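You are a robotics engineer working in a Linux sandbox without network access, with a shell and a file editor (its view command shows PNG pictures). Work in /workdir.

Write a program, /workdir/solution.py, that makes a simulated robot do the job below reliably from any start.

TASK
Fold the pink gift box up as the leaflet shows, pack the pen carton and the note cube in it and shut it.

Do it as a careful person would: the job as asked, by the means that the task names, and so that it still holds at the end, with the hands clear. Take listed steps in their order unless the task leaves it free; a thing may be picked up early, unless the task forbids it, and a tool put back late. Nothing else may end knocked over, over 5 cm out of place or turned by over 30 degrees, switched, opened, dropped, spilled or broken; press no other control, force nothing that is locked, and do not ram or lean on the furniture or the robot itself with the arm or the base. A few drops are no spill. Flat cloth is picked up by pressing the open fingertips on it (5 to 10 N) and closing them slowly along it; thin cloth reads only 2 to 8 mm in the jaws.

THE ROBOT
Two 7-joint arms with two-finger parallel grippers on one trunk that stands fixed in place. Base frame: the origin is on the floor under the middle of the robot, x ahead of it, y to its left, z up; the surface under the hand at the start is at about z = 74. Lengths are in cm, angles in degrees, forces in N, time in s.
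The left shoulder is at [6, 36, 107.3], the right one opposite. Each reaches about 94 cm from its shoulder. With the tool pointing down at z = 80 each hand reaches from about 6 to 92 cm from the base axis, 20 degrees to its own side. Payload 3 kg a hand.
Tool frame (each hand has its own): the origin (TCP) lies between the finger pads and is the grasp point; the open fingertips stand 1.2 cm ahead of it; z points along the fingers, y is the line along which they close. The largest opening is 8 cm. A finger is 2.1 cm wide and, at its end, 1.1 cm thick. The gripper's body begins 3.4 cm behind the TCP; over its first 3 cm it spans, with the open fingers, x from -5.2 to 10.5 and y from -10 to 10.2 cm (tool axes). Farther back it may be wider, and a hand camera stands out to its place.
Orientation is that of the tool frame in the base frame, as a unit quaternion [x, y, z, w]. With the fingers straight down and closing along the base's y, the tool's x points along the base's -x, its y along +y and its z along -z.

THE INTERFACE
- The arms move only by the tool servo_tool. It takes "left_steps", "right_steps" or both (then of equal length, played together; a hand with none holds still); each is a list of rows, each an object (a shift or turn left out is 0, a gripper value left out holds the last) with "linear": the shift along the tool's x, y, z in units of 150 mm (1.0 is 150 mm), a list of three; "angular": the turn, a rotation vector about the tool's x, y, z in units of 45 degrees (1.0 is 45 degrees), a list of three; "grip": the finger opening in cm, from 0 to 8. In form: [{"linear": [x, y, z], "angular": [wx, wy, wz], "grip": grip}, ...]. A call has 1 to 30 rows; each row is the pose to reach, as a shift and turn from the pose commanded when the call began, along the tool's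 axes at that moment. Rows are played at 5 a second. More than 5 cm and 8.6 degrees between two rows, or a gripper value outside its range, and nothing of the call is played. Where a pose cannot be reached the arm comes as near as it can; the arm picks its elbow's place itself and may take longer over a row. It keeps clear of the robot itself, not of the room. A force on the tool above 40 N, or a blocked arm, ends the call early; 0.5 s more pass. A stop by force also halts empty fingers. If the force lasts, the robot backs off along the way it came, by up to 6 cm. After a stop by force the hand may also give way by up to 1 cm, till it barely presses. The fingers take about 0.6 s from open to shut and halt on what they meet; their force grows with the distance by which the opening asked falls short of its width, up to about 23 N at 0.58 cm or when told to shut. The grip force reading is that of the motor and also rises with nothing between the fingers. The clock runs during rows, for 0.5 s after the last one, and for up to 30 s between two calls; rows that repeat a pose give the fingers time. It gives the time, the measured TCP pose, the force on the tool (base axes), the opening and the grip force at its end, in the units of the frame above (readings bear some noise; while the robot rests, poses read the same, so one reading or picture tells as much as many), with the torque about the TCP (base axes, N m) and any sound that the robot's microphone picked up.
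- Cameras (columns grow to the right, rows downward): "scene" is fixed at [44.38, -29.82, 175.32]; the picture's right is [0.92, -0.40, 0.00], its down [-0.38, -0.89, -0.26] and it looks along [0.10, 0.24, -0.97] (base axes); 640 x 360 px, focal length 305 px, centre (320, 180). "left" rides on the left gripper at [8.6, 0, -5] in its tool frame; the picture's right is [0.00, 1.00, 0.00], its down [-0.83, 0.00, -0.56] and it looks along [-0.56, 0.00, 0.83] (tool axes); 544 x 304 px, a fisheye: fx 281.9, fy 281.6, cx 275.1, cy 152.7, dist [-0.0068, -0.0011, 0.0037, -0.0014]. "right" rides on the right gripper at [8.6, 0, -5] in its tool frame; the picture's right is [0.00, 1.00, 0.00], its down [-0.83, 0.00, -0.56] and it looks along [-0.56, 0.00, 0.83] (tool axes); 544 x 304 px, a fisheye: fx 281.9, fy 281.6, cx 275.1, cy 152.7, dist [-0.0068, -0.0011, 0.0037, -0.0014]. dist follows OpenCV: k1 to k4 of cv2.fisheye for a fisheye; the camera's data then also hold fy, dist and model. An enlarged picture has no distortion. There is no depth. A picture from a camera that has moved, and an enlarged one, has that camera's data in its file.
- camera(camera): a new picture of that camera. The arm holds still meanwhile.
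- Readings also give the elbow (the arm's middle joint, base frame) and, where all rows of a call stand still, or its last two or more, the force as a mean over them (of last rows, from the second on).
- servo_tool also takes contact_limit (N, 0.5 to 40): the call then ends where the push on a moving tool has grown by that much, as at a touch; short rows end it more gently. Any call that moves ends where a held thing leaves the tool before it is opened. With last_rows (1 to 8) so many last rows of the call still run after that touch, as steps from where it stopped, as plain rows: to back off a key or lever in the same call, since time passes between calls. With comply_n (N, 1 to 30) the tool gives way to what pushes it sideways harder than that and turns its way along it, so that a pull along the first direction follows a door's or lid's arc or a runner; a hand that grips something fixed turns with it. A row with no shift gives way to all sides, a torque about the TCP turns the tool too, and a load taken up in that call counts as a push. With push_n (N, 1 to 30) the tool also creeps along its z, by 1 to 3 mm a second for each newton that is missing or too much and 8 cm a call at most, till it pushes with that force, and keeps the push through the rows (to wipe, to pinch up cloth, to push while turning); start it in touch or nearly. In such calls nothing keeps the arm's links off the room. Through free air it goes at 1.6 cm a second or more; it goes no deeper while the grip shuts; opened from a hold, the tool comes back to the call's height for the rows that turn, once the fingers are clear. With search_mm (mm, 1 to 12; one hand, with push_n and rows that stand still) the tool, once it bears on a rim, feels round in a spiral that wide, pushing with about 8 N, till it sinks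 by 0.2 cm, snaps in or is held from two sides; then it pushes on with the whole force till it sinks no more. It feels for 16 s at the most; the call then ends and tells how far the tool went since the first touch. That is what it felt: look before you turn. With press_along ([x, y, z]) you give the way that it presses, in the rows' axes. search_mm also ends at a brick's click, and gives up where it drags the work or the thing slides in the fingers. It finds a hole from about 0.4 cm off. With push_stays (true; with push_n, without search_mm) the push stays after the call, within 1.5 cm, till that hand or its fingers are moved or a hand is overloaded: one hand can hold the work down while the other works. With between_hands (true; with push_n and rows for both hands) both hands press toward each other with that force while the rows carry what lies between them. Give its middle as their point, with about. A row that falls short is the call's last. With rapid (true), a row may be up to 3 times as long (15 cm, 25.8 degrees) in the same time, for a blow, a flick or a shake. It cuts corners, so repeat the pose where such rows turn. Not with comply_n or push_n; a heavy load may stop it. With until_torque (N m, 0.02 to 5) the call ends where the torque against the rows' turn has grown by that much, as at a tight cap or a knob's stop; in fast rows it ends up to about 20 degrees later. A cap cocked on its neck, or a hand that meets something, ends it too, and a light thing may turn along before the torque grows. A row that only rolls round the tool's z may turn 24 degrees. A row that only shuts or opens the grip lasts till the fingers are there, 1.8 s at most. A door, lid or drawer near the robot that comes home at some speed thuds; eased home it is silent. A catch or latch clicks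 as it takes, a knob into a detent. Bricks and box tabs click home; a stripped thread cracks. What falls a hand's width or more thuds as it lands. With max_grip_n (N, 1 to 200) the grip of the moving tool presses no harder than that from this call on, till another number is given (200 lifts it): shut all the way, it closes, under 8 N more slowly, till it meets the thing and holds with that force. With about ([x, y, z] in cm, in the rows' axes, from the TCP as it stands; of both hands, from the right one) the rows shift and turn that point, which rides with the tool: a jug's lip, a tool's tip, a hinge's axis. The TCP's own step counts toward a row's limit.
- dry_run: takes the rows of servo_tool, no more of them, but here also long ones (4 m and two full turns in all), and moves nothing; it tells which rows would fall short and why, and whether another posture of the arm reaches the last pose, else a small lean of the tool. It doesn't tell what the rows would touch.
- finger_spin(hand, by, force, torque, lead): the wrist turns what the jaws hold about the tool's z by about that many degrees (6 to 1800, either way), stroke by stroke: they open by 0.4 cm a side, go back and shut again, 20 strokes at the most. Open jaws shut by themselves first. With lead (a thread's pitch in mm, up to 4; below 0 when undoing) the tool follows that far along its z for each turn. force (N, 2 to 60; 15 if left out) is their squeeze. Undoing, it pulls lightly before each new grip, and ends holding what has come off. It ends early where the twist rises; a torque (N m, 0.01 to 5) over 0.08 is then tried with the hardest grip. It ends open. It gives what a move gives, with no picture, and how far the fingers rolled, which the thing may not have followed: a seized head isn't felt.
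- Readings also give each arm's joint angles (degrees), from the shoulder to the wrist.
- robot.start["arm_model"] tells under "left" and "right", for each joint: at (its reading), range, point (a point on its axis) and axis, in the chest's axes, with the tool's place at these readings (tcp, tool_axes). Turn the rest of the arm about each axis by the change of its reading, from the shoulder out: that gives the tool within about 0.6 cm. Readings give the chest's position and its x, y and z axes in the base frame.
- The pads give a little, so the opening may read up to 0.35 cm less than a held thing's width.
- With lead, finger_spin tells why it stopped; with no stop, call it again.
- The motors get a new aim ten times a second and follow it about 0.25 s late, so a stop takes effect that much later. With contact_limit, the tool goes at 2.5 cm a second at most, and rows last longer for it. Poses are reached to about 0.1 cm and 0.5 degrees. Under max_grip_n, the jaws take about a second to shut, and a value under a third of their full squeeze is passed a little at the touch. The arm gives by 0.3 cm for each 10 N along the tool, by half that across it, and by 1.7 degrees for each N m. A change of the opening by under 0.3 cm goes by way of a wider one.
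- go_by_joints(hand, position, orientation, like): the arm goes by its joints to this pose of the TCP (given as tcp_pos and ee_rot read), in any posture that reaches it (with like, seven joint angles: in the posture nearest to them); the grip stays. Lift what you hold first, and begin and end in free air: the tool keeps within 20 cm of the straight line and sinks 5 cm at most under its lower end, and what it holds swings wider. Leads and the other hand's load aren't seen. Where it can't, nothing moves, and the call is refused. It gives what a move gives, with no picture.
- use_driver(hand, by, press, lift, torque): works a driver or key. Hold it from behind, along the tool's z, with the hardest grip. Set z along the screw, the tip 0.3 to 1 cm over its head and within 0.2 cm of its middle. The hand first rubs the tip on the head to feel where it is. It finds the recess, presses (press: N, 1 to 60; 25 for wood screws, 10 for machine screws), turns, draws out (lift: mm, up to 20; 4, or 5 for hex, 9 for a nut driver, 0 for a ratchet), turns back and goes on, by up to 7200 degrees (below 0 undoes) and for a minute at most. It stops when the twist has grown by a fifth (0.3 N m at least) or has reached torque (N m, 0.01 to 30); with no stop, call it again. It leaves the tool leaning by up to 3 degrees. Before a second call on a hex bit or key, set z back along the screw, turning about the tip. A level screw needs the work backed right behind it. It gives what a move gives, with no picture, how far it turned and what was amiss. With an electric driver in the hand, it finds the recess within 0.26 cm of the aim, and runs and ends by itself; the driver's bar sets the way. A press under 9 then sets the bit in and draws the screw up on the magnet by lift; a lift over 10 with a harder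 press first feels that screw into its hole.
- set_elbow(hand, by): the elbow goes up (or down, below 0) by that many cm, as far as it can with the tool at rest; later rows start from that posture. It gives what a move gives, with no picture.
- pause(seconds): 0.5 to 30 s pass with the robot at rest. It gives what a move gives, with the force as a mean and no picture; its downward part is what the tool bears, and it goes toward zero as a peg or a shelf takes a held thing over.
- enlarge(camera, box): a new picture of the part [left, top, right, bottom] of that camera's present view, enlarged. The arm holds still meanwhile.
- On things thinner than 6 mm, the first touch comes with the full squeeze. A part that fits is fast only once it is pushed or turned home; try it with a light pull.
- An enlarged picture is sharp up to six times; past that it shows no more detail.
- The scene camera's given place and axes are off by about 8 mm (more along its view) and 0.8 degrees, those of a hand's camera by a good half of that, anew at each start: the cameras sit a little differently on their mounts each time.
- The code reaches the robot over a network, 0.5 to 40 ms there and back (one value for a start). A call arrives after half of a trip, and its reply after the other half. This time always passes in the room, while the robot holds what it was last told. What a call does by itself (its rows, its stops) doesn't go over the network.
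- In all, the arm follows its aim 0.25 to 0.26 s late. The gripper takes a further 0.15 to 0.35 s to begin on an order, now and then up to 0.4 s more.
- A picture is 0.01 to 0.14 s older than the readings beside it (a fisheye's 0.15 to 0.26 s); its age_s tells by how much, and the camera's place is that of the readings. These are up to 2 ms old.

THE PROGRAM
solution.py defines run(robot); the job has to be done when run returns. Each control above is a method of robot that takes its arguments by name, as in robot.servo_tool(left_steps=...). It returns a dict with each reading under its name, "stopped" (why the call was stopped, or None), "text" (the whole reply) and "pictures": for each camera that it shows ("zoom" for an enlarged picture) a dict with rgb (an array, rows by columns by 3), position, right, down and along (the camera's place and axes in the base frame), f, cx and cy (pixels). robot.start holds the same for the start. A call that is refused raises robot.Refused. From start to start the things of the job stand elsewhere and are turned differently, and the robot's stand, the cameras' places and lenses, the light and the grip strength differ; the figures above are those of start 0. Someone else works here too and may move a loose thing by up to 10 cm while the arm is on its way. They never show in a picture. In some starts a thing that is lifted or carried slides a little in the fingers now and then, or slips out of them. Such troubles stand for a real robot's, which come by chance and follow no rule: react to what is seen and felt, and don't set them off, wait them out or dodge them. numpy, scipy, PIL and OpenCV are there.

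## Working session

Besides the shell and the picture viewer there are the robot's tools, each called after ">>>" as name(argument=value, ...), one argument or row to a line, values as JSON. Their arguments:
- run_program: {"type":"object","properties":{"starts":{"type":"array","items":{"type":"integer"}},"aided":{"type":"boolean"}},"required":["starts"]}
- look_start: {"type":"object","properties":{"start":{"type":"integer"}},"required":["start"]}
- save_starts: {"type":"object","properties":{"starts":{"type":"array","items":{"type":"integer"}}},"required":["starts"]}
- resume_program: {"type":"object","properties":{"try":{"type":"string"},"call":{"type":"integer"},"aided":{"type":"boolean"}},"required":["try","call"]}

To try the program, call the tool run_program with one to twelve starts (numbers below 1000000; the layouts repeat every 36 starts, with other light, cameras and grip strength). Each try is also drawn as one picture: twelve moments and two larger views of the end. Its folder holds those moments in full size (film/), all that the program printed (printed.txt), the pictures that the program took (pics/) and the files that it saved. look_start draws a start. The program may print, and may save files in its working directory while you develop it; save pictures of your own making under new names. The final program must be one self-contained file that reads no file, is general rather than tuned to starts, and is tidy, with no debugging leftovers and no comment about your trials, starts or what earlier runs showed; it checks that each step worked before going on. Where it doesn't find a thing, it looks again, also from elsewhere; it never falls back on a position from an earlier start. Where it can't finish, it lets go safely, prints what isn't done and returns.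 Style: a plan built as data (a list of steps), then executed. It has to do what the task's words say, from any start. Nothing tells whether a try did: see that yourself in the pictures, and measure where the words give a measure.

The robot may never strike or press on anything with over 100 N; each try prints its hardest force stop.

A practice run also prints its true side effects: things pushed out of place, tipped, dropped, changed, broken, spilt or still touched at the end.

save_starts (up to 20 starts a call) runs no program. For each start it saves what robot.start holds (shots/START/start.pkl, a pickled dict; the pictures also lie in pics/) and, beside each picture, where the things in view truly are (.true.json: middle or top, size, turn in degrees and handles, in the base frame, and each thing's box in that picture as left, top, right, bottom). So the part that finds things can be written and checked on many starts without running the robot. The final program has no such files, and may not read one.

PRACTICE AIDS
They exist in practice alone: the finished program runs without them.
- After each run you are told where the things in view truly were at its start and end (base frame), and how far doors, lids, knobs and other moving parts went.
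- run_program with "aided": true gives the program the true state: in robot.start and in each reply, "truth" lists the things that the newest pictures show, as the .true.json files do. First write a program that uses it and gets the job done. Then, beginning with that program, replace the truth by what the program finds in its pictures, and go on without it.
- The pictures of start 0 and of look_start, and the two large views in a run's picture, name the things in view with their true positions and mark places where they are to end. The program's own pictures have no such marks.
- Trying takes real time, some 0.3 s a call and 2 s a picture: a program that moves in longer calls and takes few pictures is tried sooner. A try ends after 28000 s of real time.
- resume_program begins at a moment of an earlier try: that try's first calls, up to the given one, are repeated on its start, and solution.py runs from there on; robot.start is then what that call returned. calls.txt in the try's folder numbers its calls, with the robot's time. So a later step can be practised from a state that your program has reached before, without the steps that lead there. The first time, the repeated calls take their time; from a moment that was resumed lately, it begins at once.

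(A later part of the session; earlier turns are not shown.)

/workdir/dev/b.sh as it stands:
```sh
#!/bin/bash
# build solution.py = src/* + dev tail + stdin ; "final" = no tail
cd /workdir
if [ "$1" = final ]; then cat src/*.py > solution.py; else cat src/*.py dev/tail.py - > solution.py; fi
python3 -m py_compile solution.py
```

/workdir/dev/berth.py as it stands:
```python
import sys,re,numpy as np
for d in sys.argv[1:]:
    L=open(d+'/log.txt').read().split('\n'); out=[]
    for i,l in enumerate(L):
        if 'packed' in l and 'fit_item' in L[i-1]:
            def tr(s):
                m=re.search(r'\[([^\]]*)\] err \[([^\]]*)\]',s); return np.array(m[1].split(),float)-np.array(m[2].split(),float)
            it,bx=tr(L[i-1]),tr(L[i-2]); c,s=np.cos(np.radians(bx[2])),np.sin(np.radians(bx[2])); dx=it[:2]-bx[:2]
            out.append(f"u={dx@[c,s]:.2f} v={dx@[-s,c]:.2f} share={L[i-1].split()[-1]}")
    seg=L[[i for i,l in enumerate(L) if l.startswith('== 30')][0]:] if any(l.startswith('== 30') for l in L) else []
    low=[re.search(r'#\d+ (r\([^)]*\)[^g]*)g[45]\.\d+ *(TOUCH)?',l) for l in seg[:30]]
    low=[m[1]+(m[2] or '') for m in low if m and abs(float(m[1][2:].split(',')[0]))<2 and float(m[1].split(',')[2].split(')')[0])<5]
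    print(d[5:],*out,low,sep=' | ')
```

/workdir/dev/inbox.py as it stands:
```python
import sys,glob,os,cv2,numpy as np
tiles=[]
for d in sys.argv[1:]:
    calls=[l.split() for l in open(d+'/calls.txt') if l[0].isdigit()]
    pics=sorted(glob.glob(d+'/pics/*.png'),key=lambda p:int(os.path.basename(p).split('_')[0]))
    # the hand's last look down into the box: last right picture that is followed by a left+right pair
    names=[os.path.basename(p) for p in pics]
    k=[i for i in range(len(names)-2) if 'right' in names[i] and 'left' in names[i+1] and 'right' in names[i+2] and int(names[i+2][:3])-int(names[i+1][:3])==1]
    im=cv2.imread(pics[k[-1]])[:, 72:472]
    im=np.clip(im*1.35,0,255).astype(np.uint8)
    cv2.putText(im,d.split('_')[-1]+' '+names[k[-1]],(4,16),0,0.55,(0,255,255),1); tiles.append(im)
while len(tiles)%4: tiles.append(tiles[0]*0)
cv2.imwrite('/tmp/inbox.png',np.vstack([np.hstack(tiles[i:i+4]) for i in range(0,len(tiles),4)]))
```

>>> run_program(
  starts=[23,31,50,57,63,55],
  aided=true,
)

```text
start 23: the program ran to its end; ended at 713 s after 326 calls; force stops 0; side effects: none; picture: runs/096_start23/film.png
truly, at the start (base frame, cm): pink gift box middle [50.6, -5.6, 74.1], turned -134.0 degrees; pen carton middle [64.1, 22.5, 74.8], turned -65.0 degrees; pink gift box inside top [50.9, -5.8, 74.3], turned -134.0 degrees; note cube middle [48.8, -41.4, 75.2], turned -161.0 degrees; pink gift box right back ear middle [48.2, -20.2, 74.1], turned to 0.0 degrees (shut 90.0, open 0.0); pink gift box left front ear middle [52.9, 9.1, 74.1], turned to -0.0 degrees (shut 90.0, open 0.0); pink gift box right inner wall middle [37.5, -18.9, 74.1], turned to 0.0 degrees (shut 90.0, open 0.0); pink gift box right lid wing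 middle [55.5, -25.3, 74.1], turned to 0.0 degrees (shut 90.0, open 0.0); pink gift box right wall top middle [39.6, -16.8, 74.1], turned to 0.0 degrees (shut 90.0, open 0.0); pink gift box right outer wall middle [41.8, -14.6, 74.1], turned to -0.0 degrees (shut 90.0, open 0.0); pink gift box left wall top middle [61.5, 5.7, 74.1], turned to 0.0 degrees (shut 90.0, open 0.0); pink gift box left outer wall middle [59.4, 3.5, 74.1], turned to -0.0 degrees (shut 90.0, open 0.0); pink gift box left inner wall middle [63.7, 7.8, 74.1], turned to 0.0 degrees (shut 90.0, open 0.0); pink gift box front wall middle [44.4, 0.5, 74.1], turned to 0.0 degrees (shut 90.0, open 0.0); pink gift box back wall middle [56.8, -11.6, 74.1], turned to -0.0 degrees (shut 90.0, open 0.0); pink gift box lid middle [62.9, -17.5, 74.1], turned to -0.0 degrees (shut 90.0, open 0.0)
truly, at the end (base frame, cm): pink gift box right wall top middle [54.6, -10.1, 79.7], turned to 80.2 degrees (shut 90.0, open 0.0); pink gift box left wall top middle [54.7, 9.0, 79.7], turned to 80.3 degrees (shut 90.0, open 0.0); pink gift box right outer wall middle [54.6, -10.4, 76.9], turned to 89.6 degrees (shut 90.0, open 0.0); pink gift box left outer wall middle [54.7, 9.3, 76.9], turned to 89.6 degrees (shut 90.0, open 0.0); pink gift box right inner wall middle [54.6, -9.7, 77.1], turned to 98.9 degrees (shut 90.0, open 0.0); pink gift box right lid wing middle [54.6, -9.1, 77.4], turned to 95.3 degrees (shut 90.0, open 0.0); pink gift box left inner wall middle [54.7, 8.6, 77.1], turned to 98.9 degrees (shut 90.0, open 0.0); pink gift box lid middle [54.7, -0.5, 79.4], turned to 90.9 degrees (shut 90.0, open 0.0); pink gift box front wall middle [48.7, -0.5, 76.9], turned to 89.0 degrees (shut 90.0, open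 0.0); pink gift box tuck flap middle [49.0, -0.5, 76.8], turned to 88.6 degrees (shut 90.0, open 0.0); hook ticket middle [65.6, 50.0, 77.0], turned -90.0 degrees; pink gift box back wall middle [60.5, -0.6, 76.9], turned to 91.4 degrees (shut 90.0, open 0.0); hook ticket middle [69.2, 50.0, 77.0], turned -90.0 degrees; crayon box middle [54.1, 58.5, 79.7], turned -84.0 degrees; ticket holder middle [69.1, 50.0, 74.9], turned -90.0 degrees; hook ticket middle [72.8, 50.0, 77.0], turned -90.0 degrees
truly, parts that move: pink gift box right back ear turns from 90 (shut) to 0 (open) degrees: 0 at the start, -4.4 to 134.9 on the way, 89.5 at the end; pink gift box left front ear turns from 90 (shut) to 0 (open) degrees: -0 at the start, -7.4 to 114.2 on the way, 89.5 at the end; pink gift box right inner wall turns from 90 (shut) to 0 (open) degrees: 0 at the start, 0 to 110.5 on the way, 98.9 at the end; pink gift box right lid wing turns from 90 (shut) to 0 (open) degrees: 0 at the start, -0.7 to 172 on the way, 95.3 at the end; pink gift box right wall top turns from 90 (shut) to 0 (open) degrees: 0 at the start, -0.3 to 99.1 on the way, 80.2 at the end; pink gift box right outer wall turns from 90 (shut) to 0 (open) degrees: -0 at the start, -0 to 90.3 on the way, 89.6 at the end; pink gift box left wall top turns from 90 (shut) to 0 (open) degrees: 0 at the start, -0.1 to 98.6 on the way, 80.3 at the end; pink gift box left outer wall turns from 90 (shut) to 0 (open) degrees: -0 at the start, -0 to 90 on the way, 89.6 at the end

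start 31: the program ran to its end; ended at 699 s after 332 calls; force stops 0; side effects: none; picture: runs/096_start31/film.png
truly, at the start (base frame, cm): pink gift box middle [60.9, -3.5, 74.1], turned -81.0 degrees; pen carton middle [75.2, 21.3, 74.8], turned -19.0 degrees; pink gift box inside top [61.3, -3.4, 74.3], turned -81.0 degrees; note cube middle [85.9, -19.0, 75.2], turned 11.0 degrees; pink gift box right inner wall middle [63.8, -22.0, 74.1], turned to 0.0 degrees (shut 90.0, open 0.0); pink gift box right wall top middle [63.3, -19.0, 74.1], turned to 0.0 degrees (shut 90.0, open 0.0); pink gift box right outer wall middle [62.8, -15.9, 74.1], turned to -0.0 degrees (shut 90.0, open 0.0); pink gift box right front ear middle [54.3, -16.8, 74.1], turned to -0.0 degrees (shut 90.0, open 0.0); pink gift box right back ear middle [71.2, -14.1, 74.1], turned to 0.0 degrees (shut 90.0, open 0.0); pink gift box left inner wall middle [58.0, 15.0, 74.1], turned to 0.0 degrees (shut 90.0, open 0.0); pink gift box left wall top middle [58.4, 12.0, 74.1], turned to 0.0 degrees (shut 90.0, open 0.0); pink gift box left front ear middle [50.6, 7.1, 74.1], turned to -0.0 degrees (shut 90.0, open 0.0); pink gift box left outer wall middle [58.9, 9.0, 74.1], turned to -0.0 degrees (shut 90.0, open 0.0); pink gift box front wall middle [52.4, -4.8, 74.1], turned to 0.0 degrees (shut 90.0, open 0.0); pink gift box right lid wing middle [79.6, -11.4, 74.1], turned to 0.0 degrees (shut 90.0, open 0.0); pink gift box back wall middle [69.4, -2.1, 74.1], turned to -0.0 degrees (shut 90.0, open 0.0)
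truly, at the end (base frame, cm): pink gift box left wall top middle [56.1, 9.5, 79.7], turned to 80.7 degrees (shut 90.0, open 0.0); pink gift box right wall top middle [56.1, -9.5, 79.7], turned to 81.1 degrees (shut 90.0, open 0.0); pink gift box left outer wall middle [56.1, 9.8, 76.9], turned to 89.6 degrees (shut 90.0, open 0.0); pink gift box right outer wall middle [56.1, -9.9, 76.9], turned to 89.6 degrees (shut 90.0, open 0.0); pink gift box left inner wall middle [56.1, 9.1, 77.1], turned to 98.4 degrees (shut 90.0, open 0.0); pink gift box right inner wall middle [56.1, -9.2, 77.1], turned to 98.0 degrees (shut 90.0, open 0.0); pink gift box right lid wing middle [56.1, -8.5, 77.4], turned to 95.9 degrees (shut 90.0, open 0.0); pink gift box lid middle [56.2, 0.0, 79.4], turned to 90.9 degrees (shut 90.0, open 0.0); pink gift box front wall middle [50.2, 0.0, 76.9], turned to 89.1 degrees (shut 90.0, open 0.0); pink gift box tuck flap middle [50.5, 0.0, 76.8], turned to 88.6 degrees (shut 90.0, open 0.0); pink gift box back wall middle [62.0, 0.0, 76.9], turned to 91.4 degrees (shut 90.0, open 0.0); crayon box middle [69.1, 58.5, 79.7], turned -84.0 degrees; hook ticket middle [80.6, 50.0, 77.0], turned -90.0 degrees; header sign middle [68.5, -62.5, 78.8], turned 0.0 degrees
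truly, parts that move: pink gift box right inner wall turns from 90 (shut) to 0 (open) degrees: 0 at the start, 0 to 106.9 on the way, 98 at the end; pink gift box right wall top turns from 90 (shut) to 0 (open) degrees: 0 at the start, -0.3 to 99.4 on the way, 81.1 at the end; pink gift box right outer wall turns from 90 (shut) to 0 (open) degrees: -0 at the start, -0 to 90.4 on the way, 89.6 at the end; pink gift box right front ear turns from 90 (shut) to 0 (open) degrees: -0 at the start, -6.8 to 137 on the way, 89.5 at the end; pink gift box right back ear turns from 90 (shut) to 0 (open) degrees: 0 at the start, -3.9 to 138.1 on the way, 89.5 at the end; pink gift box left inner wall turns from 90 (shut) to 0 (open) degrees: 0 at the start, 0 to 109.3 on the way, 98.4 at the end; pink gift box left wall top turns from 90 (shut) to 0 (open) degrees: 0 at the start, 0 to 98.3 on the way, 80.7 at the end; pink gift box left front ear turns from 90 (shut) to 0 (open) degrees: -0 at the start, -6.8 to 110.8 on the way, 89.5 at the end

start 50: the program ran to its end; ended at 700 s after 320 calls; force stops 0; side effects: none; picture: runs/096_start50/film.png
truly, at the start (base frame, cm): pink gift box middle [47.5, 0.1, 74.1], turned -84.0 degrees; pen carton middle [59.0, 25.3, 74.8], turned 1.0 degrees; pink gift box inside top [47.9, 0.1, 74.3], turned -84.0 degrees; note cube middle [49.9, -31.0, 75.2], turned 36.0 degrees; pink gift box left back ear middle [54.8, 12.9, 74.1], turned to 0.0 degrees (shut 90.0, open 0.0); pink gift box left inner wall middle [45.7, 18.7, 74.1], turned to 0.0 degrees (shut 90.0, open 0.0); pink gift box left wall top middle [46.0, 15.7, 74.1], turned to 0.0 degrees (shut 90.0, open 0.0); pink gift box left outer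 wall middle [46.3, 12.6, 74.1], turned to -0.0 degrees (shut 90.0, open 0.0); pink gift box left lid wing middle [63.7, 12.4, 74.1], turned to 0.0 degrees (shut 90.0, open 0.0); pink gift box right inner wall middle [49.4, -18.6, 74.1], turned to 0.0 degrees (shut 90.0, open 0.0); pink gift box right wall top middle [49.1, -15.5, 74.1], turned to 0.0 degrees (shut 90.0, open 0.0); pink gift box right back ear middle [57.2, -11.1, 74.1], turned to 0.0 degrees (shut 90.0, open 0.0); pink gift box right outer wall middle [48.8, -12.5, 74.1], turned to -0.0 degrees (shut 90.0, open 0.0); pink gift box left front ear middle [37.9, 11.3, 74.1], turned to -0.0 degrees (shut 90.0, open 0.0); pink gift box back wall middle [56.2, 0.9, 74.1], turned to -0.0 degrees (shut 90.0, open 0.0); pink gift box right lid wing middle [65.8, -8.9, 74.1], turned to 0.0 degrees (shut 90.0, open 0.0)
truly, at the end (base frame, cm): pink gift box left wall top middle [49.6, 9.7, 79.7], turned to 81.0 degrees (shut 90.0, open 0.0); pink gift box right wall top middle [49.5, -9.4, 79.7], turned to 81.0 degrees (shut 90.0, open 0.0); pink gift box left outer wall middle [49.6, 10.0, 76.9], turned to 89.6 degrees (shut 90.0, open 0.0); pink gift box right outer wall middle [49.5, -9.7, 76.9], turned to 89.6 degrees (shut 90.0, open 0.0); pink gift box left inner wall middle [49.6, 9.3, 77.1], turned to 98.1 degrees (shut 90.0, open 0.0); pink gift box right inner wall middle [49.5, -9.0, 77.1], turned to 98.2 degrees (shut 90.0, open 0.0); pink gift box right lid wing middle [49.5, -8.3, 77.4], turned to 95.4 degrees (shut 90.0, open 0.0); pink gift box lid middle [49.6, 0.2, 79.4], turned to 90.9 degrees (shut 90.0, open 0.0); pink gift box front wall middle [43.6, 0.2, 76.9], turned to 89.0 degrees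 (shut 90.0, open 0.0); pink gift box back wall middle [55.4, 0.1, 76.9], turned to 91.4 degrees (shut 90.0, open 0.0); header sign middle [53.5, -57.5, 78.8], turned 0.0 degrees; sign holder middle [53.5, -57.5, 75.0], turned -90.0 degrees; hook ticket middle [65.6, 55.0, 77.0], turned -90.0 degrees; crayon box middle [54.1, 63.5, 79.7], turned -84.0 degrees; hook ticket middle [69.2, 55.0, 77.0], turned -90.0 degrees; ticket holder middle [69.1, 55.0, 74.9], turned -90.0 degrees
truly, parts that move: pink gift box left back ear turns from 90 (shut) to 0 (open) degrees: 0 at the start, -1.2 to 109.7 on the way, 89.5 at the end; pink gift box left inner wall turns from 90 (shut) to 0 (open) degrees: 0 at the start, 0 to 109.1 on the way, 98.1 at the end; pink gift box left wall top turns from 90 (shut) to 0 (open) degrees: 0 at the start, -0.1 to 98.5 on the way, 81 at the end; pink gift box left outer wall turns from 90 (shut) to 0 (open) degrees: -0 at the start, -0 to 90.3 on the way, 89.6 at the end; pink gift box left lid wing turns from 90 (shut) to 0 (open) degrees: 0 at the start, 0 to 172 on the way, 95.4 at the end; pink gift box right inner wall turns from 90 (shut) to 0 (open) degrees: 0 at the start, 0 to 110.2 on the way, 98.2 at the end; pink gift box right wall top turns from 90 (shut) to 0 (open) degrees: 0 at the start, -0.2 to 99.3 on the way, 81 at the end; pink gift box right back ear turns from 90 (shut) to 0 (open) degrees: 0 at the start, -4 to 136.5 on the way, 89.5 at the end

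start 57: the program ran to its end; ended at 726 s after 339 calls; force stops 0; side effects: none; picture: runs/096_start57/film.png
truly, at the start (base frame, cm): pink gift box middle [50.6, 3.6, 74.1], turned -69.0 degrees; pen carton middle [63.2, 35.2, 74.8], turned 165.0 degrees; pink gift box inside top [51.0, 3.7, 74.3], turned -69.0 degrees; note cube middle [47.2, -28.3, 75.2], turned 113.0 degrees; pink gift box left lid wing middle [63.0, 19.7, 74.1], turned to 0.0 degrees (shut 90.0, open 0.0); pink gift box left back ear middle [54.3, 17.9, 74.1], turned to 0.0 degrees (shut 90.0, open 0.0); pink gift box right inner wall middle [57.2, -13.9, 74.1], turned to 0.0 degrees (shut 90.0, open 0.0); pink gift box right wall top middle [56.1, -11.1, 74.1], turned to 0.0 degrees (shut 90.0, open 0.0); pink gift box right front ear middle [46.9, -10.7, 74.1], turned to -0.0 degrees (shut 90.0, open 0.0); pink gift box right outer wall middle [55.1, -8.2, 74.1], turned to -0.0 degrees (shut 90.0, open 0.0); pink gift box left inner wall middle [44.0, 21.1, 74.1], turned to 0.0 degrees (shut 90.0, open 0.0); pink gift box left wall top middle [45.1, 18.3, 74.1], turned to 0.0 degrees (shut 90.0, open 0.0); pink gift box lid middle [66.7, 9.6, 74.1], turned to -0.0 degrees (shut 90.0, open 0.0); pink gift box tuck flap middle [74.3, 12.5, 74.1], turned to -0.0 degrees (shut 90.0, open 0.0); pink gift box left outer wall middle [46.2, 15.4, 74.1], turned to -0.0 degrees (shut 90.0, open 0.0); pink gift box right back ear middle [62.8, -4.7, 74.1], turned to 0.0 degrees (shut 90.0, open 0.0)
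truly, at the end (base frame, cm): pink gift box left wall top middle [54.5, 9.5, 79.7], turned to 81.6 degrees (shut 90.0, open 0.0); pink gift box right wall top middle [54.0, -9.6, 79.7], turned to 81.0 degrees (shut 90.0, open 0.0); pink gift box left outer wall middle [54.5, 9.8, 76.9], turned to 89.6 degrees (shut 90.0, open 0.0); pink gift box right outer wall middle [54.0, -9.9, 76.9], turned to 89.6 degrees (shut 90.0, open 0.0); pink gift box left inner wall middle [54.4, 9.1, 77.0], turned to 97.6 degrees (shut 90.0, open 0.0); pink gift box right inner wall middle [54.0, -9.2, 77.1], turned to 98.2 degrees (shut 90.0, open 0.0); pink gift box right lid wing middle [54.0, -8.6, 77.4], turned to 95.3 degrees (shut 90.0, open 0.0); pink gift box lid middle [54.3, -0.1, 79.4], turned to 91.1 degrees (shut 90.0, open 0.0); header sign middle [58.5, -52.5, 78.8], turned 0.0 degrees; pink gift box front wall middle [48.3, 0.1, 76.9], turned to 89.3 degrees (shut 90.0, open 0.0); pink gift box tuck flap middle [48.6, 0.1, 76.8], turned to 88.4 degrees (shut 90.0, open 0.0); sign holder middle [58.5, -52.5, 75.0], turned -90.0 degrees; pink gift box back wall middle [60.1, -0.2, 76.9], turned to 91.2 degrees (shut 90.0, open 0.0); square bagged notepad middle [56.5, -64.0, 79.6], turned -90.0 degrees; small bagged notepad middle [48.5, -64.0, 78.4], turned -90.0 degrees; small bagged notepad middle [52.5, -64.0, 78.4], turned -90.0 degrees
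truly, parts that move: pink gift box left lid wing turns from 90 (shut) to 0 (open) degrees: 0 at the start, 0 to 172 on the way, 93.6 at the end; pink gift box left back ear turns from 90 (shut) to 0 (open) degrees: 0 at the start, -1.2 to 107.5 on the way, 89.5 at the end; pink gift box right inner wall turns from 90 (shut) to 0 (open) degrees: 0 at the start, 0 to 109.9 on the way, 98.2 at the end; pink gift box right wall top turns from 90 (shut) to 0 (open) degrees: 0 at the start, -0.3 to 99.1 on the way, 81 at the end; pink gift box right front ear turns from 90 (shut) to 0 (open) degrees: -0 at the start, -4.1 to 139.6 on the way, 89.5 at the end; pink gift box right outer wall turns from 90 (shut) to 0 (open) degrees: -0 at the start, -0 to 90.4 on the way, 89.6 at the end; pink gift box left inner wall turns from 90 (shut) to 0 (open) degrees: 0 at the start, 0 to 109.8 on the way, 97.6 at the end; pink gift box left wall top turns from 90 (shut) to 0 (open) degrees: 0 at the start, 0 to 98.1 on the way, 81.6 at the end

start 63: the program ran to its end; ended at 698 s after 323 calls; force stops 0; side effects: none; picture: runs/096_start63/film.png
truly, at the start (base frame, cm): pink gift box middle [48.7, -2.9, 74.1], turned -85.0 degrees; pen carton middle [70.8, 22.3, 74.8], turned 55.0 degrees; pink gift box inside top [49.1, -2.8, 74.3], turned -85.0 degrees; note cube middle [56.3, -29.0, 75.2], turned 87.0 degrees; pink gift box right inner wall middle [50.2, -21.5, 74.1], turned to 0.0 degrees (shut 90.0, open 0.0); pink gift box right wall top middle [50.0, -18.5, 74.1], turned to 0.0 degrees (shut 90.0, open 0.0); pink gift box right outer wall middle [49.7, -15.4, 74.1], turned to -0.0 degrees (shut 90.0, open 0.0); pink gift box right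 back ear middle [58.2, -14.2, 74.1], turned to 0.0 degrees (shut 90.0, open 0.0); pink gift box left lid wing middle [65.1, 9.2, 74.1], turned to 0.0 degrees (shut 90.0, open 0.0); pink gift box right front ear middle [41.2, -15.6, 74.1], turned to -0.0 degrees (shut 90.0, open 0.0); pink gift box left back ear middle [56.3, 9.9, 74.1], turned to 0.0 degrees (shut 90.0, open 0.0); pink gift box left inner wall middle [47.3, 15.8, 74.1], turned to 0.0 degrees (shut 90.0, open 0.0); pink gift box right lid wing middle [66.8, -12.2, 74.1], turned to 0.0 degrees (shut 90.0, open 0.0); pink gift box left wall top middle [47.5, 12.8, 74.1], turned to 0.0 degrees (shut 90.0, open 0.0); pink gift box left outer wall middle [47.8, 9.7, 74.1], turned to -0.0 degrees (shut 90.0, open 0.0); pink gift box back wall middle [57.4, -2.2, 74.1], turned to -0.0 degrees (shut 90.0, open 0.0)
truly, at the end (base frame, cm): pink gift box left wall top middle [52.8, 9.0, 79.7], turned to 81.2 degrees (shut 90.0, open 0.0); pink gift box right wall top middle [52.8, -10.1, 79.7], turned to 80.6 degrees (shut 90.0, open 0.0); pink gift box left outer wall middle [52.8, 9.3, 76.9], turned to 89.6 degrees (shut 90.0, open 0.0); pink gift box right outer wall middle [52.8, -10.4, 76.9], turned to 89.6 degrees (shut 90.0, open 0.0); pink gift box left inner wall middle [52.8, 8.6, 77.1], turned to 98.0 degrees (shut 90.0, open 0.0); pink gift box right inner wall middle [52.8, -9.7, 77.1], turned to 98.6 degrees (shut 90.0, open 0.0); pink gift box right lid wing middle [52.8, -9.1, 77.4], turned to 95.3 degrees (shut 90.0, open 0.0); pink gift box lid middle [52.9, -0.6, 79.4], turned to 91.9 degrees (shut 90.0, open 0.0); pink gift box front wall middle [46.9, -0.6, 76.9], turned to 89.3 degrees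 (shut 90.0, open 0.0); pink gift box back wall middle [58.7, -0.6, 76.9], turned to 90.4 degrees (shut 90.0, open 0.0); header sign middle [53.5, -57.5, 78.8], turned 0.0 degrees; sign holder middle [53.5, -57.5, 75.0], turned -90.0 degrees; hook ticket middle [65.6, 55.0, 77.0], turned -90.0 degrees; hook ticket middle [69.2, 55.0, 77.0], turned -90.0 degrees; crayon box middle [54.1, 63.5, 79.7], turned -84.0 degrees; ticket holder middle [69.1, 55.0, 74.9], turned -90.0 degrees
truly, parts that move: pink gift box right inner wall turns from 90 (shut) to 0 (open) degrees: 0 at the start, 0 to 108.3 on the way, 98.6 at the end; pink gift box right wall top turns from 90 (shut) to 0 (open) degrees: 0 at the start, -0.2 to 99.1 on the way, 80.6 at the end; pink gift box right outer wall turns from 90 (shut) to 0 (open) degrees: -0 at the start, -0 to 90.4 on the way, 89.6 at the end; pink gift box right back ear turns from 90 (shut) to 0 (open) degrees: 0 at the start, -4.1 to 134.5 on the way, 89.5 at the end; pink gift box left lid wing turns from 90 (shut) to 0 (open) degrees: 0 at the start, 0 to 172 on the way, 93.7 at the end; pink gift box right front ear turns from 90 (shut) to 0 (open) degrees: -0 at the start, -6.7 to 135.4 on the way, 89.5 at the end; pink gift box left back ear turns from 90 (shut) to 0 (open) degrees: 0 at the start, -1.2 to 107.9 on the way, 89.5 at the end; pink gift box left inner wall turns from 90 (shut) to 0 (open) degrees: 0 at the start, 0 to 105.5 on the way, 98 at the end

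start 55: the program ran to its end; ended at 709 s after 335 calls; force stops 0; side effects: none; picture: runs/096_start55/film.png
truly, at the start (base frame, cm): pink gift box middle [53.7, -4.8, 74.1], turned -109.0 degrees; pen carton middle [49.2, 26.0, 74.8], turned 59.0 degrees; pink gift box inside top [54.0, -5.0, 74.3], turned -109.0 degrees; note cube middle [58.3, -35.9, 75.2], turned -77.0 degrees; pink gift box right inner wall middle [47.7, -22.6, 74.1], turned to 0.0 degrees (shut 90.0, open 0.0); pink gift box right wall top middle [48.6, -19.7, 74.1], turned to 0.0 degrees (shut 90.0, open 0.0); pink gift box right back ear middle [57.9, -19.0, 74.1], turned to 0.0 degrees (shut 90.0, open 0.0); pink gift box right outer wall middle [49.6, -16.8, 74.1], turned to -0.0 degrees (shut 90.0, open 0.0); pink gift box left front ear middle [49.5, 9.3, 74.1], turned to -0.0 degrees (shut 90.0, open 0.0); pink gift box right lid wing middle [66.6, -20.5, 74.1], turned to 0.0 degrees (shut 90.0, open 0.0); pink gift box left wall top middle [58.7, 10.0, 74.1], turned to 0.0 degrees (shut 90.0, open 0.0); pink gift box left outer wall middle [57.7, 7.1, 74.1], turned to -0.0 degrees (shut 90.0, open 0.0); pink gift box left inner wall middle [59.7, 12.9, 74.1], turned to 0.0 degrees (shut 90.0, open 0.0); pink gift box right front ear middle [41.7, -13.6, 74.1], turned to -0.0 degrees (shut 90.0, open 0.0); pink gift box front wall middle [45.5, -2.1, 74.1], turned to 0.0 degrees (shut 90.0, open 0.0); pink gift box left back ear middle [65.6, 3.9, 74.1], turned to 0.0 degrees (shut 90.0, open 0.0)
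truly, at the end (base frame, cm): pink gift box right wall top middle [54.6, -9.9, 79.7], turned to 80.6 degrees (shut 90.0, open 0.0); pink gift box left wall top middle [55.0, 9.2, 79.7], turned to 80.9 degrees (shut 90.0, open 0.0); pink gift box right outer wall middle [54.6, -10.2, 76.9], turned to 89.6 degrees (shut 90.0, open 0.0); pink gift box left outer wall middle [55.0, 9.5, 76.9], turned to 89.6 degrees (shut 90.0, open 0.0); pink gift box right inner wall middle [54.6, -9.5, 77.1], turned to 98.6 degrees (shut 90.0, open 0.0); pink gift box left inner wall middle [55.0, 8.8, 77.1], turned to 98.2 degrees (shut 90.0, open 0.0); pink gift box right lid wing middle [54.6, -8.7, 77.4], turned to 98.6 degrees (shut 90.0, open 0.0); pink gift box lid middle [54.8, -0.3, 79.4], turned to 90.9 degrees (shut 90.0, open 0.0); pink gift box front wall middle [48.9, -0.2, 76.9], turned to 89.0 degrees (shut 90.0, open 0.0); pink gift box back wall middle [60.6, -0.4, 76.9], turned to 91.4 degrees (shut 90.0, open 0.0); hook ticket middle [70.6, 50.0, 77.0], turned -90.0 degrees; crayon box middle [59.1, 58.5, 79.7], turned -84.0 degrees; hook ticket middle [74.2, 50.0, 77.0], turned -90.0 degrees; ticket holder middle [74.1, 50.0, 74.9], turned -90.0 degrees; hook ticket middle [77.8, 50.0, 77.0], turned -90.0 degrees; header sign middle [58.5, -62.5, 78.8], turned 0.0 degrees
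truly, parts that move: pink gift box right inner wall turns from 90 (shut) to 0 (open) degrees: 0 at the start, 0 to 110.2 on the way, 98.6 at the end; pink gift box right wall top turns from 90 (shut) to 0 (open) degrees: 0 at the start, -0.3 to 99.3 on the way, 80.6 at the end; pink gift box right back ear turns from 90 (shut) to 0 (open) degrees: 0 at the start, -3.8 to 138.6 on the way, 89.5 at the end; pink gift box right outer wall turns from 90 (shut) to 0 (open) degrees: -0 at the start, -0 to 90.4 on the way, 89.6 at the end; pink gift box left front ear turns from 90 (shut) to 0 (open) degrees: -0 at the start, -9.8 to 115.2 on the way, 89.5 at the end; pink gift box right lid wing turns from 90 (shut) to 0 (open) degrees: 0 at the start, -1.5 to 172 on the way, 98.6 at the end; pink gift box left wall top turns from 90 (shut) to 0 (open) degrees: 0 at the start, -0.1 to 98.2 on the way, 80.9 at the end; pink gift box left outer wall turns from 90 (shut) to 0 (open) degrees: -0 at the start, -0 to 90.4 on the way, 89.6 at the end
```

```bash
cd /workdir; python3 dev/berth.py runs/096*; dev/s.sh 6 | grep -v "^== \|places"; python3 dev/inbox.py runs/096*
```

```text
096_start23 | u=-0.30 v=-1.90 share=0.96 | u=-0.30 v=3.10 share=0.79 | ['r(-0.1,2.1,2.0) ']
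096_start31 | u=-0.00 v=-2.20 share=1.00 | u=0.00 v=3.00 share=0.77 | ['r(-0.0,2.0,2.0) F[2 0 2] ']
096_start50 | u=-0.30 v=-2.00 share=0.97 | u=0.00 v=2.80 share=0.77 | ['r(0.0,1.8,2.0) ']
096_start55 | u=-0.26 v=-2.30 share=1.00 | u=0.05 v=2.80 share=0.65 | ['r(0.1,1.9,2.1) ']
096_start57 | u=-0.30 v=-2.00 share=0.99 | u=0.00 v=3.00 share=0.69 | ['r(0.0,2.1,2.0) ']
096_start63 | u=-0.10 v=-2.10 share=0.97 | u=0.00 v=2.80 share=0.53 | ['r(0.1,1.8,2.1) ']
runs/096_start23
   ['llw=95', 'rlw=95']
runs/096_start31
   ['llw=95', 'rlw=96']
runs/096_start50
   ['llw=96', 'rlw=96']
runs/096_start55
   ['llw=92', 'rlw=99']
runs/096_start57
   ['llw=94', 'rlw=95']
runs/096_start63
   ['llw=94', 'rlw=95']
```

View /tmp/inbox.png

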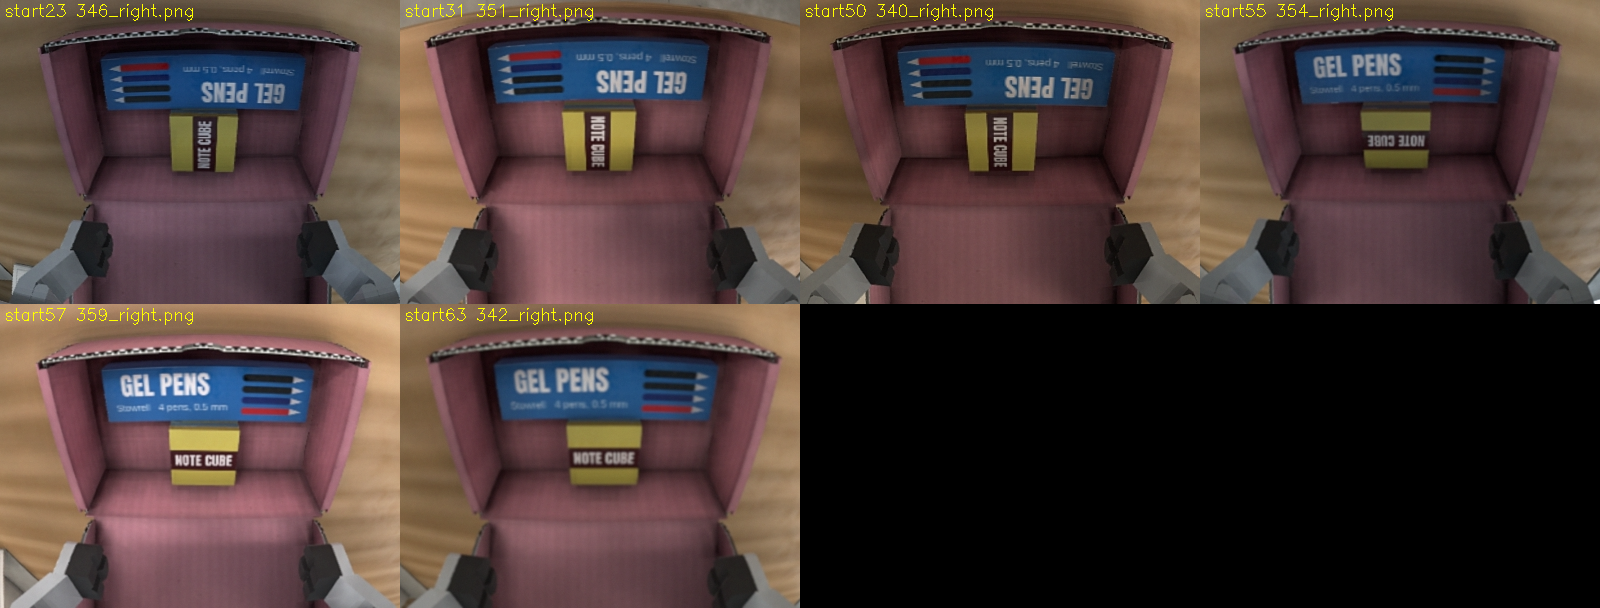

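```bash
cd /workdir; dev/b.sh final; cp solution.py dev/final_v3.py; awk 'length>120' solution.py | wc -l; grep -c "DEV TAIL" solution.py
```

```text
0
0
```

>>> run_program(
  starts=[112,113,114,115,116,117,118,119,120,121,122,123],
  aided=false,
)

```text
start 112: the program ran to its end; ended at 878 s after 416 calls; force stops 0; side effects: none; picture: runs/097_start112/film.png
truly, at the start (base frame, cm): pink gift box middle [67.8, 17.1, 74.1], turned 177.0 degrees; pen carton middle [55.9, 41.4, 74.8], turned 96.0 degrees; pink gift box inside top [67.8, 16.7, 74.3], turned 177.0 degrees; note cube middle [50.7, -26.1, 75.2], turned -34.0 degrees; pink gift box right front ear middle [56.2, 26.3, 74.1], turned to -0.0 degrees (shut 90.0, open 0.0); pink gift box tuck flap middle [66.4, -8.1, 74.1], turned to -0.0 degrees (shut 90.0, open 0.0); pink gift box front wall middle [68.3, 25.7, 74.1], turned to 0.0 degrees (shut 90.0, open 0.0); pink gift box right lid wing middle [56.1, 0.5, 74.1], turned to 0.0 degrees (shut 90.0, open 0.0); pink gift box right outer wall middle [55.2, 17.8, 74.1], turned to -0.0 degrees (shut 90.0, open 0.0); pink gift box right wall top middle [52.1, 18.0, 74.1], turned to 0.0 degrees (shut 90.0, open 0.0); pink gift box right inner wall middle [49.1, 18.2, 74.1], turned to 0.0 degrees (shut 90.0, open 0.0); pink gift box lid middle [66.8, 0.0, 74.1], turned to -0.0 degrees (shut 90.0, open 0.0); pink gift box right back ear middle [55.2, 9.3, 74.1], turned to 0.0 degrees (shut 90.0, open 0.0); pink gift box left lid wing middle [77.5, -0.7, 74.1], turned to 0.0 degrees (shut 90.0, open 0.0); pink gift box left front ear middle [80.3, 25.0, 74.1], turned to -0.0 degrees (shut 90.0, open 0.0); pink gift box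 back wall middle [67.3, 8.5, 74.1], turned to -0.0 degrees (shut 90.0, open 0.0)
truly, at the end (base frame, cm): pink gift box middle [58.1, 4.0, 74.1], turned -91.0 degrees; pen carton middle [55.8, 4.3, 75.1], turned -91.0 degrees; pink gift box inside top [58.5, 4.0, 74.3], turned -91.0 degrees; note cube middle [60.8, 4.2, 75.5], turned -1.0 degrees; pink gift box left lid wing middle [59.0, 12.6, 83.3], turned to 94.4 degrees (shut 90.0, open 0.0); pink gift box tuck flap middle [54.8, 4.1, 88.6], turned to 63.7 degrees (shut 90.0, open 0.0); pink gift box right lid wing middle [58.6, -4.4, 83.3], turned to 96.8 degrees (shut 90.0, open 0.0); pink gift box left wall top middle [58.3, 13.6, 79.7], turned to 81.9 degrees (shut 90.0, open 0.0); pink gift box right wall top middle [57.9, -5.5, 79.7], turned to 81.1 degrees (shut 90.0, open 0.0); pink gift box lid middle [60.5, 4.0, 84.3], turned to 33.9 degrees (shut 90.0, open 0.0); pink gift box left outer wall middle [58.3, 13.9, 76.9], turned to 89.5 degrees (shut 90.0, open 0.0)
truly, parts that move: pink gift box right front ear turns from 90 (shut) to 0 (open) degrees: -0 at the start, -8.6 to 134.3 on the way, 89.5 at the end; pink gift box tuck flap turns from 90 (shut) to 0 (open) degrees: -0 at the start, -0 to 110.4 on the way, 63.7 at the end; pink gift box front wall turns from 90 (shut) to 0 (open) degrees: 0 at the start, 0 to 140.3 on the way, 88.3 at the end; pink gift box right lid wing turns from 90 (shut) to 0 (open) degrees: 0 at the start, -0.2 to 172 on the way, 96.8 at the end; pink gift box right outer wall turns from 90 (shut) to 0 (open) degrees: -0 at the start, -0 to 90.4 on the way, 89.6 at the end; pink gift box right wall top turns from 90 (shut) to 0 (open) degrees: 0 at the start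, -0.3 to 99.2 on the way, 81.1 at the end; pink gift box right inner wall turns from 90 (shut) to 0 (open) degrees: 0 at the start, 0 to 108.7 on the way, 98.1 at the end; pink gift box lid turns from 90 (shut) to 0 (open) degrees: -0 at the start, -70.1 to 65.5 on the way, 33.9 at the end
Could not shut the lid: the tuck flap does not go in.
Not done: shut the lid

start 113: the program ran to its end; ended at 730 s after 345 calls; force stops 1, the hardest at 40 N; side effects: none; picture: runs/097_start113/film.png
truly, at the start (base frame, cm): pink gift box middle [56.3, 9.7, 74.1], turned -176.0 degrees; pen carton middle [65.9, 33.7, 74.8], turned 30.0 degrees; pink gift box inside top [56.3, 9.3, 74.3], turned -176.0 degrees; note cube middle [45.6, -22.1, 75.2], turned -42.0 degrees; pink gift box tuck flap middle [58.0, -15.5, 74.1], turned to -0.0 degrees (shut 90.0, open 0.0); pink gift box lid middle [57.4, -7.4, 74.1], turned to -0.0 degrees (shut 90.0, open 0.0); pink gift box left lid wing middle [68.1, -6.8, 74.1], turned to 0.0 degrees (shut 90.0, open 0.0); pink gift box right lid wing middle [46.8, -8.3, 74.1], turned to 0.0 degrees (shut 90.0, open 0.0); pink gift box back wall middle [56.9, 1.1, 74.1], turned to -0.0 degrees (shut 90.0, open 0.0); pink gift box left back ear middle [68.9, 2.0, 74.1], turned to 0.0 degrees (shut 90.0, open 0.0); pink gift box right back ear middle [44.8, 0.4, 74.1], turned to 0.0 degrees (shut 90.0, open 0.0); header sign middle [58.5, -47.5, 78.8], turned 0.0 degrees; pink gift box front wall middle [55.7, 18.3, 74.1], turned to 0.0 degrees (shut 90.0, open 0.0); sign holder middle [58.5, -47.5, 75.0], turned -90.0 degrees; pink gift box right front ear middle [43.7, 17.4, 74.1], turned to -0.0 degrees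 (shut 90.0, open 0.0); pink gift box left front ear middle [67.8, 19.0, 74.1], turned to -0.0 degrees (shut 90.0, open 0.0)
truly, at the end (base frame, cm): pink gift box left wall top middle [54.0, 13.9, 79.7], turned to 81.7 degrees (shut 90.0, open 0.0); pink gift box right wall top middle [54.1, -5.1, 79.7], turned to 80.8 degrees (shut 90.0, open 0.0); pink gift box left outer wall middle [54.0, 14.3, 76.9], turned to 89.5 degrees (shut 90.0, open 0.0); pink gift box left inner wall middle [54.0, 13.5, 77.0], turned to 97.4 degrees (shut 90.0, open 0.0); pink gift box right outer wall middle [54.1, -5.5, 76.9], turned to 89.6 degrees (shut 90.0, open 0.0); pink gift box right inner wall middle [54.1, -4.7, 77.1], turned to 98.4 degrees (shut 90.0, open 0.0); pink gift box right lid wing middle [54.1, -4.1, 77.4], turned to 96.0 degrees (shut 90.0, open 0.0); header sign middle [58.5, -47.5, 78.8], turned 0.0 degrees; pink gift box lid middle [54.1, 4.4, 79.4], turned to 91.0 degrees (shut 90.0, open 0.0); pink gift box front wall middle [48.1, 4.4, 76.9], turned to 89.1 degrees (shut 90.0, open 0.0); pink gift box tuck flap middle [48.4, 4.4, 76.8], turned to 88.6 degrees (shut 90.0, open 0.0); sign holder middle [58.5, -47.5, 75.0], turned -90.0 degrees; pink gift box back wall middle [59.9, 4.4, 76.9], turned to 91.3 degrees (shut 90.0, open 0.0); square bagged notepad middle [56.5, -59.0, 79.6], turned -90.0 degrees; small bagged notepad middle [48.5, -59.0, 78.4], turned -90.0 degrees; small bagged notepad middle [52.5, -59.0, 78.4], turned -90.0 degrees
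truly, parts that move: pink gift box tuck flap turns from 90 (shut) to 0 (open) degrees: -0 at the start, -0 to 116 on the way, 88.6 at the end; pink gift box lid turns from 90 (shut) to 0 (open) degrees: -0 at the start, -70.5 to 91 on the way, 91 at the end; pink gift box left lid wing turns from 90 (shut) to 0 (open) degrees: 0 at the start, 0 to 172 on the way, 95.2 at the end; pink gift box right lid wing turns from 90 (shut) to 0 (open) degrees: 0 at the start, -0.2 to 172 on the way, 96 at the end; pink gift box back wall turns from 90 (shut) to 0 (open) degrees: -0 at the start, -0 to 137.1 on the way, 91.3 at the end; pink gift box left back ear turns from 90 (shut) to 0 (open) degrees: 0 at the start, -1.1 to 104.6 on the way, 89.5 at the end; pink gift box right back ear turns from 90 (shut) to 0 (open) degrees: 0 at the start, -3.8 to 137.2 on the way, 89.5 at the end; pink gift box front wall turns from 90 (shut) to 0 (open) degrees: 0 at the start, -0.1 to 140.3 on the way, 89.1 at the end
The box is folded, packed and shut.

start 114: the program ran to its end; ended at 724 s after 338 calls; force stops 0; side effects: none; picture: runs/097_start114/film.png
truly, at the start (base frame, cm): pink gift box middle [59.6, 8.4, 74.1], turned -146.0 degrees; pen carton middle [57.2, 38.4, 74.8], turned -153.0 degrees; pink gift box inside top [59.8, 8.1, 74.3], turned -146.0 degrees; note cube middle [48.2, -17.0, 75.2], turned -139.0 degrees; pink gift box front wall middle [54.7, 15.6, 74.1], turned to 0.0 degrees (shut 90.0, open 0.0); pink gift box right front ear middle [44.8, 8.7, 74.1], turned to -0.0 degrees (shut 90.0, open 0.0); pink gift box right lid wing middle [60.4, -11.9, 74.1], turned to 0.0 degrees (shut 90.0, open 0.0); pink gift box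 left front ear middle [64.8, 22.3, 74.1], turned to -0.0 degrees (shut 90.0, open 0.0); pink gift box right back ear middle [54.4, -5.4, 74.1], turned to 0.0 degrees (shut 90.0, open 0.0); pink gift box lid middle [69.2, -5.8, 74.1], turned to -0.0 degrees (shut 90.0, open 0.0); pink gift box tuck flap middle [73.8, -12.5, 74.1], turned to -0.0 degrees (shut 90.0, open 0.0); pink gift box right outer wall middle [49.1, 1.3, 74.1], turned to -0.0 degrees (shut 90.0, open 0.0); pink gift box right wall top middle [46.6, -0.4, 74.1], turned to 0.0 degrees (shut 90.0, open 0.0); pink gift box back wall middle [64.4, 1.3, 74.1], turned to -0.0 degrees (shut 90.0, open 0.0); pink gift box right inner wall middle [44.1, -2.1, 74.1], turned to 0.0 degrees (shut 90.0, open 0.0); pink gift box left outer wall middle [70.0, 15.5, 74.1], turned to -0.0 degrees (shut 90.0, open 0.0)
truly, at the end (base frame, cm): pink gift box left wall top middle [54.6, 13.9, 79.7], turned to 81.8 degrees (shut 90.0, open 0.0); pink gift box right wall top middle [54.4, -5.2, 79.7], turned to 80.8 degrees (shut 90.0, open 0.0); pink gift box left outer wall middle [54.6, 14.2, 76.9], turned to 89.5 degrees (shut 90.0, open 0.0); pink gift box right outer wall middle [54.4, -5.5, 76.9], turned to 89.6 degrees (shut 90.0, open 0.0); pink gift box left inner wall middle [54.6, 13.5, 77.0], turned to 97.4 degrees (shut 90.0, open 0.0); pink gift box right inner wall middle [54.4, -4.8, 77.1], turned to 98.3 degrees (shut 90.0, open 0.0); pink gift box right lid wing middle [54.3, -4.0, 77.4], turned to 99.7 degrees (shut 90.0, open 0.0); header sign middle [58.5, -47.5, 78.8], turned 0.0 degrees; pink gift box lid middle [54.5, 4.3, 79.4], turned to 90.9 degrees (shut 90.0, open 0.0); pink gift box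 front wall middle [48.5, 4.4, 76.9], turned to 89.1 degrees (shut 90.0, open 0.0); sign holder middle [58.5, -47.5, 75.0], turned -90.0 degrees; pink gift box back wall middle [60.3, 4.3, 76.9], turned to 91.4 degrees (shut 90.0, open 0.0); square bagged notepad middle [56.5, -59.0, 79.6], turned -90.0 degrees; small bagged notepad middle [48.5, -59.0, 78.4], turned -90.0 degrees; small bagged notepad middle [52.5, -59.0, 78.4], turned -90.0 degrees; square bagged notepad middle [60.5, -59.0, 79.6], turned -90.0 degrees
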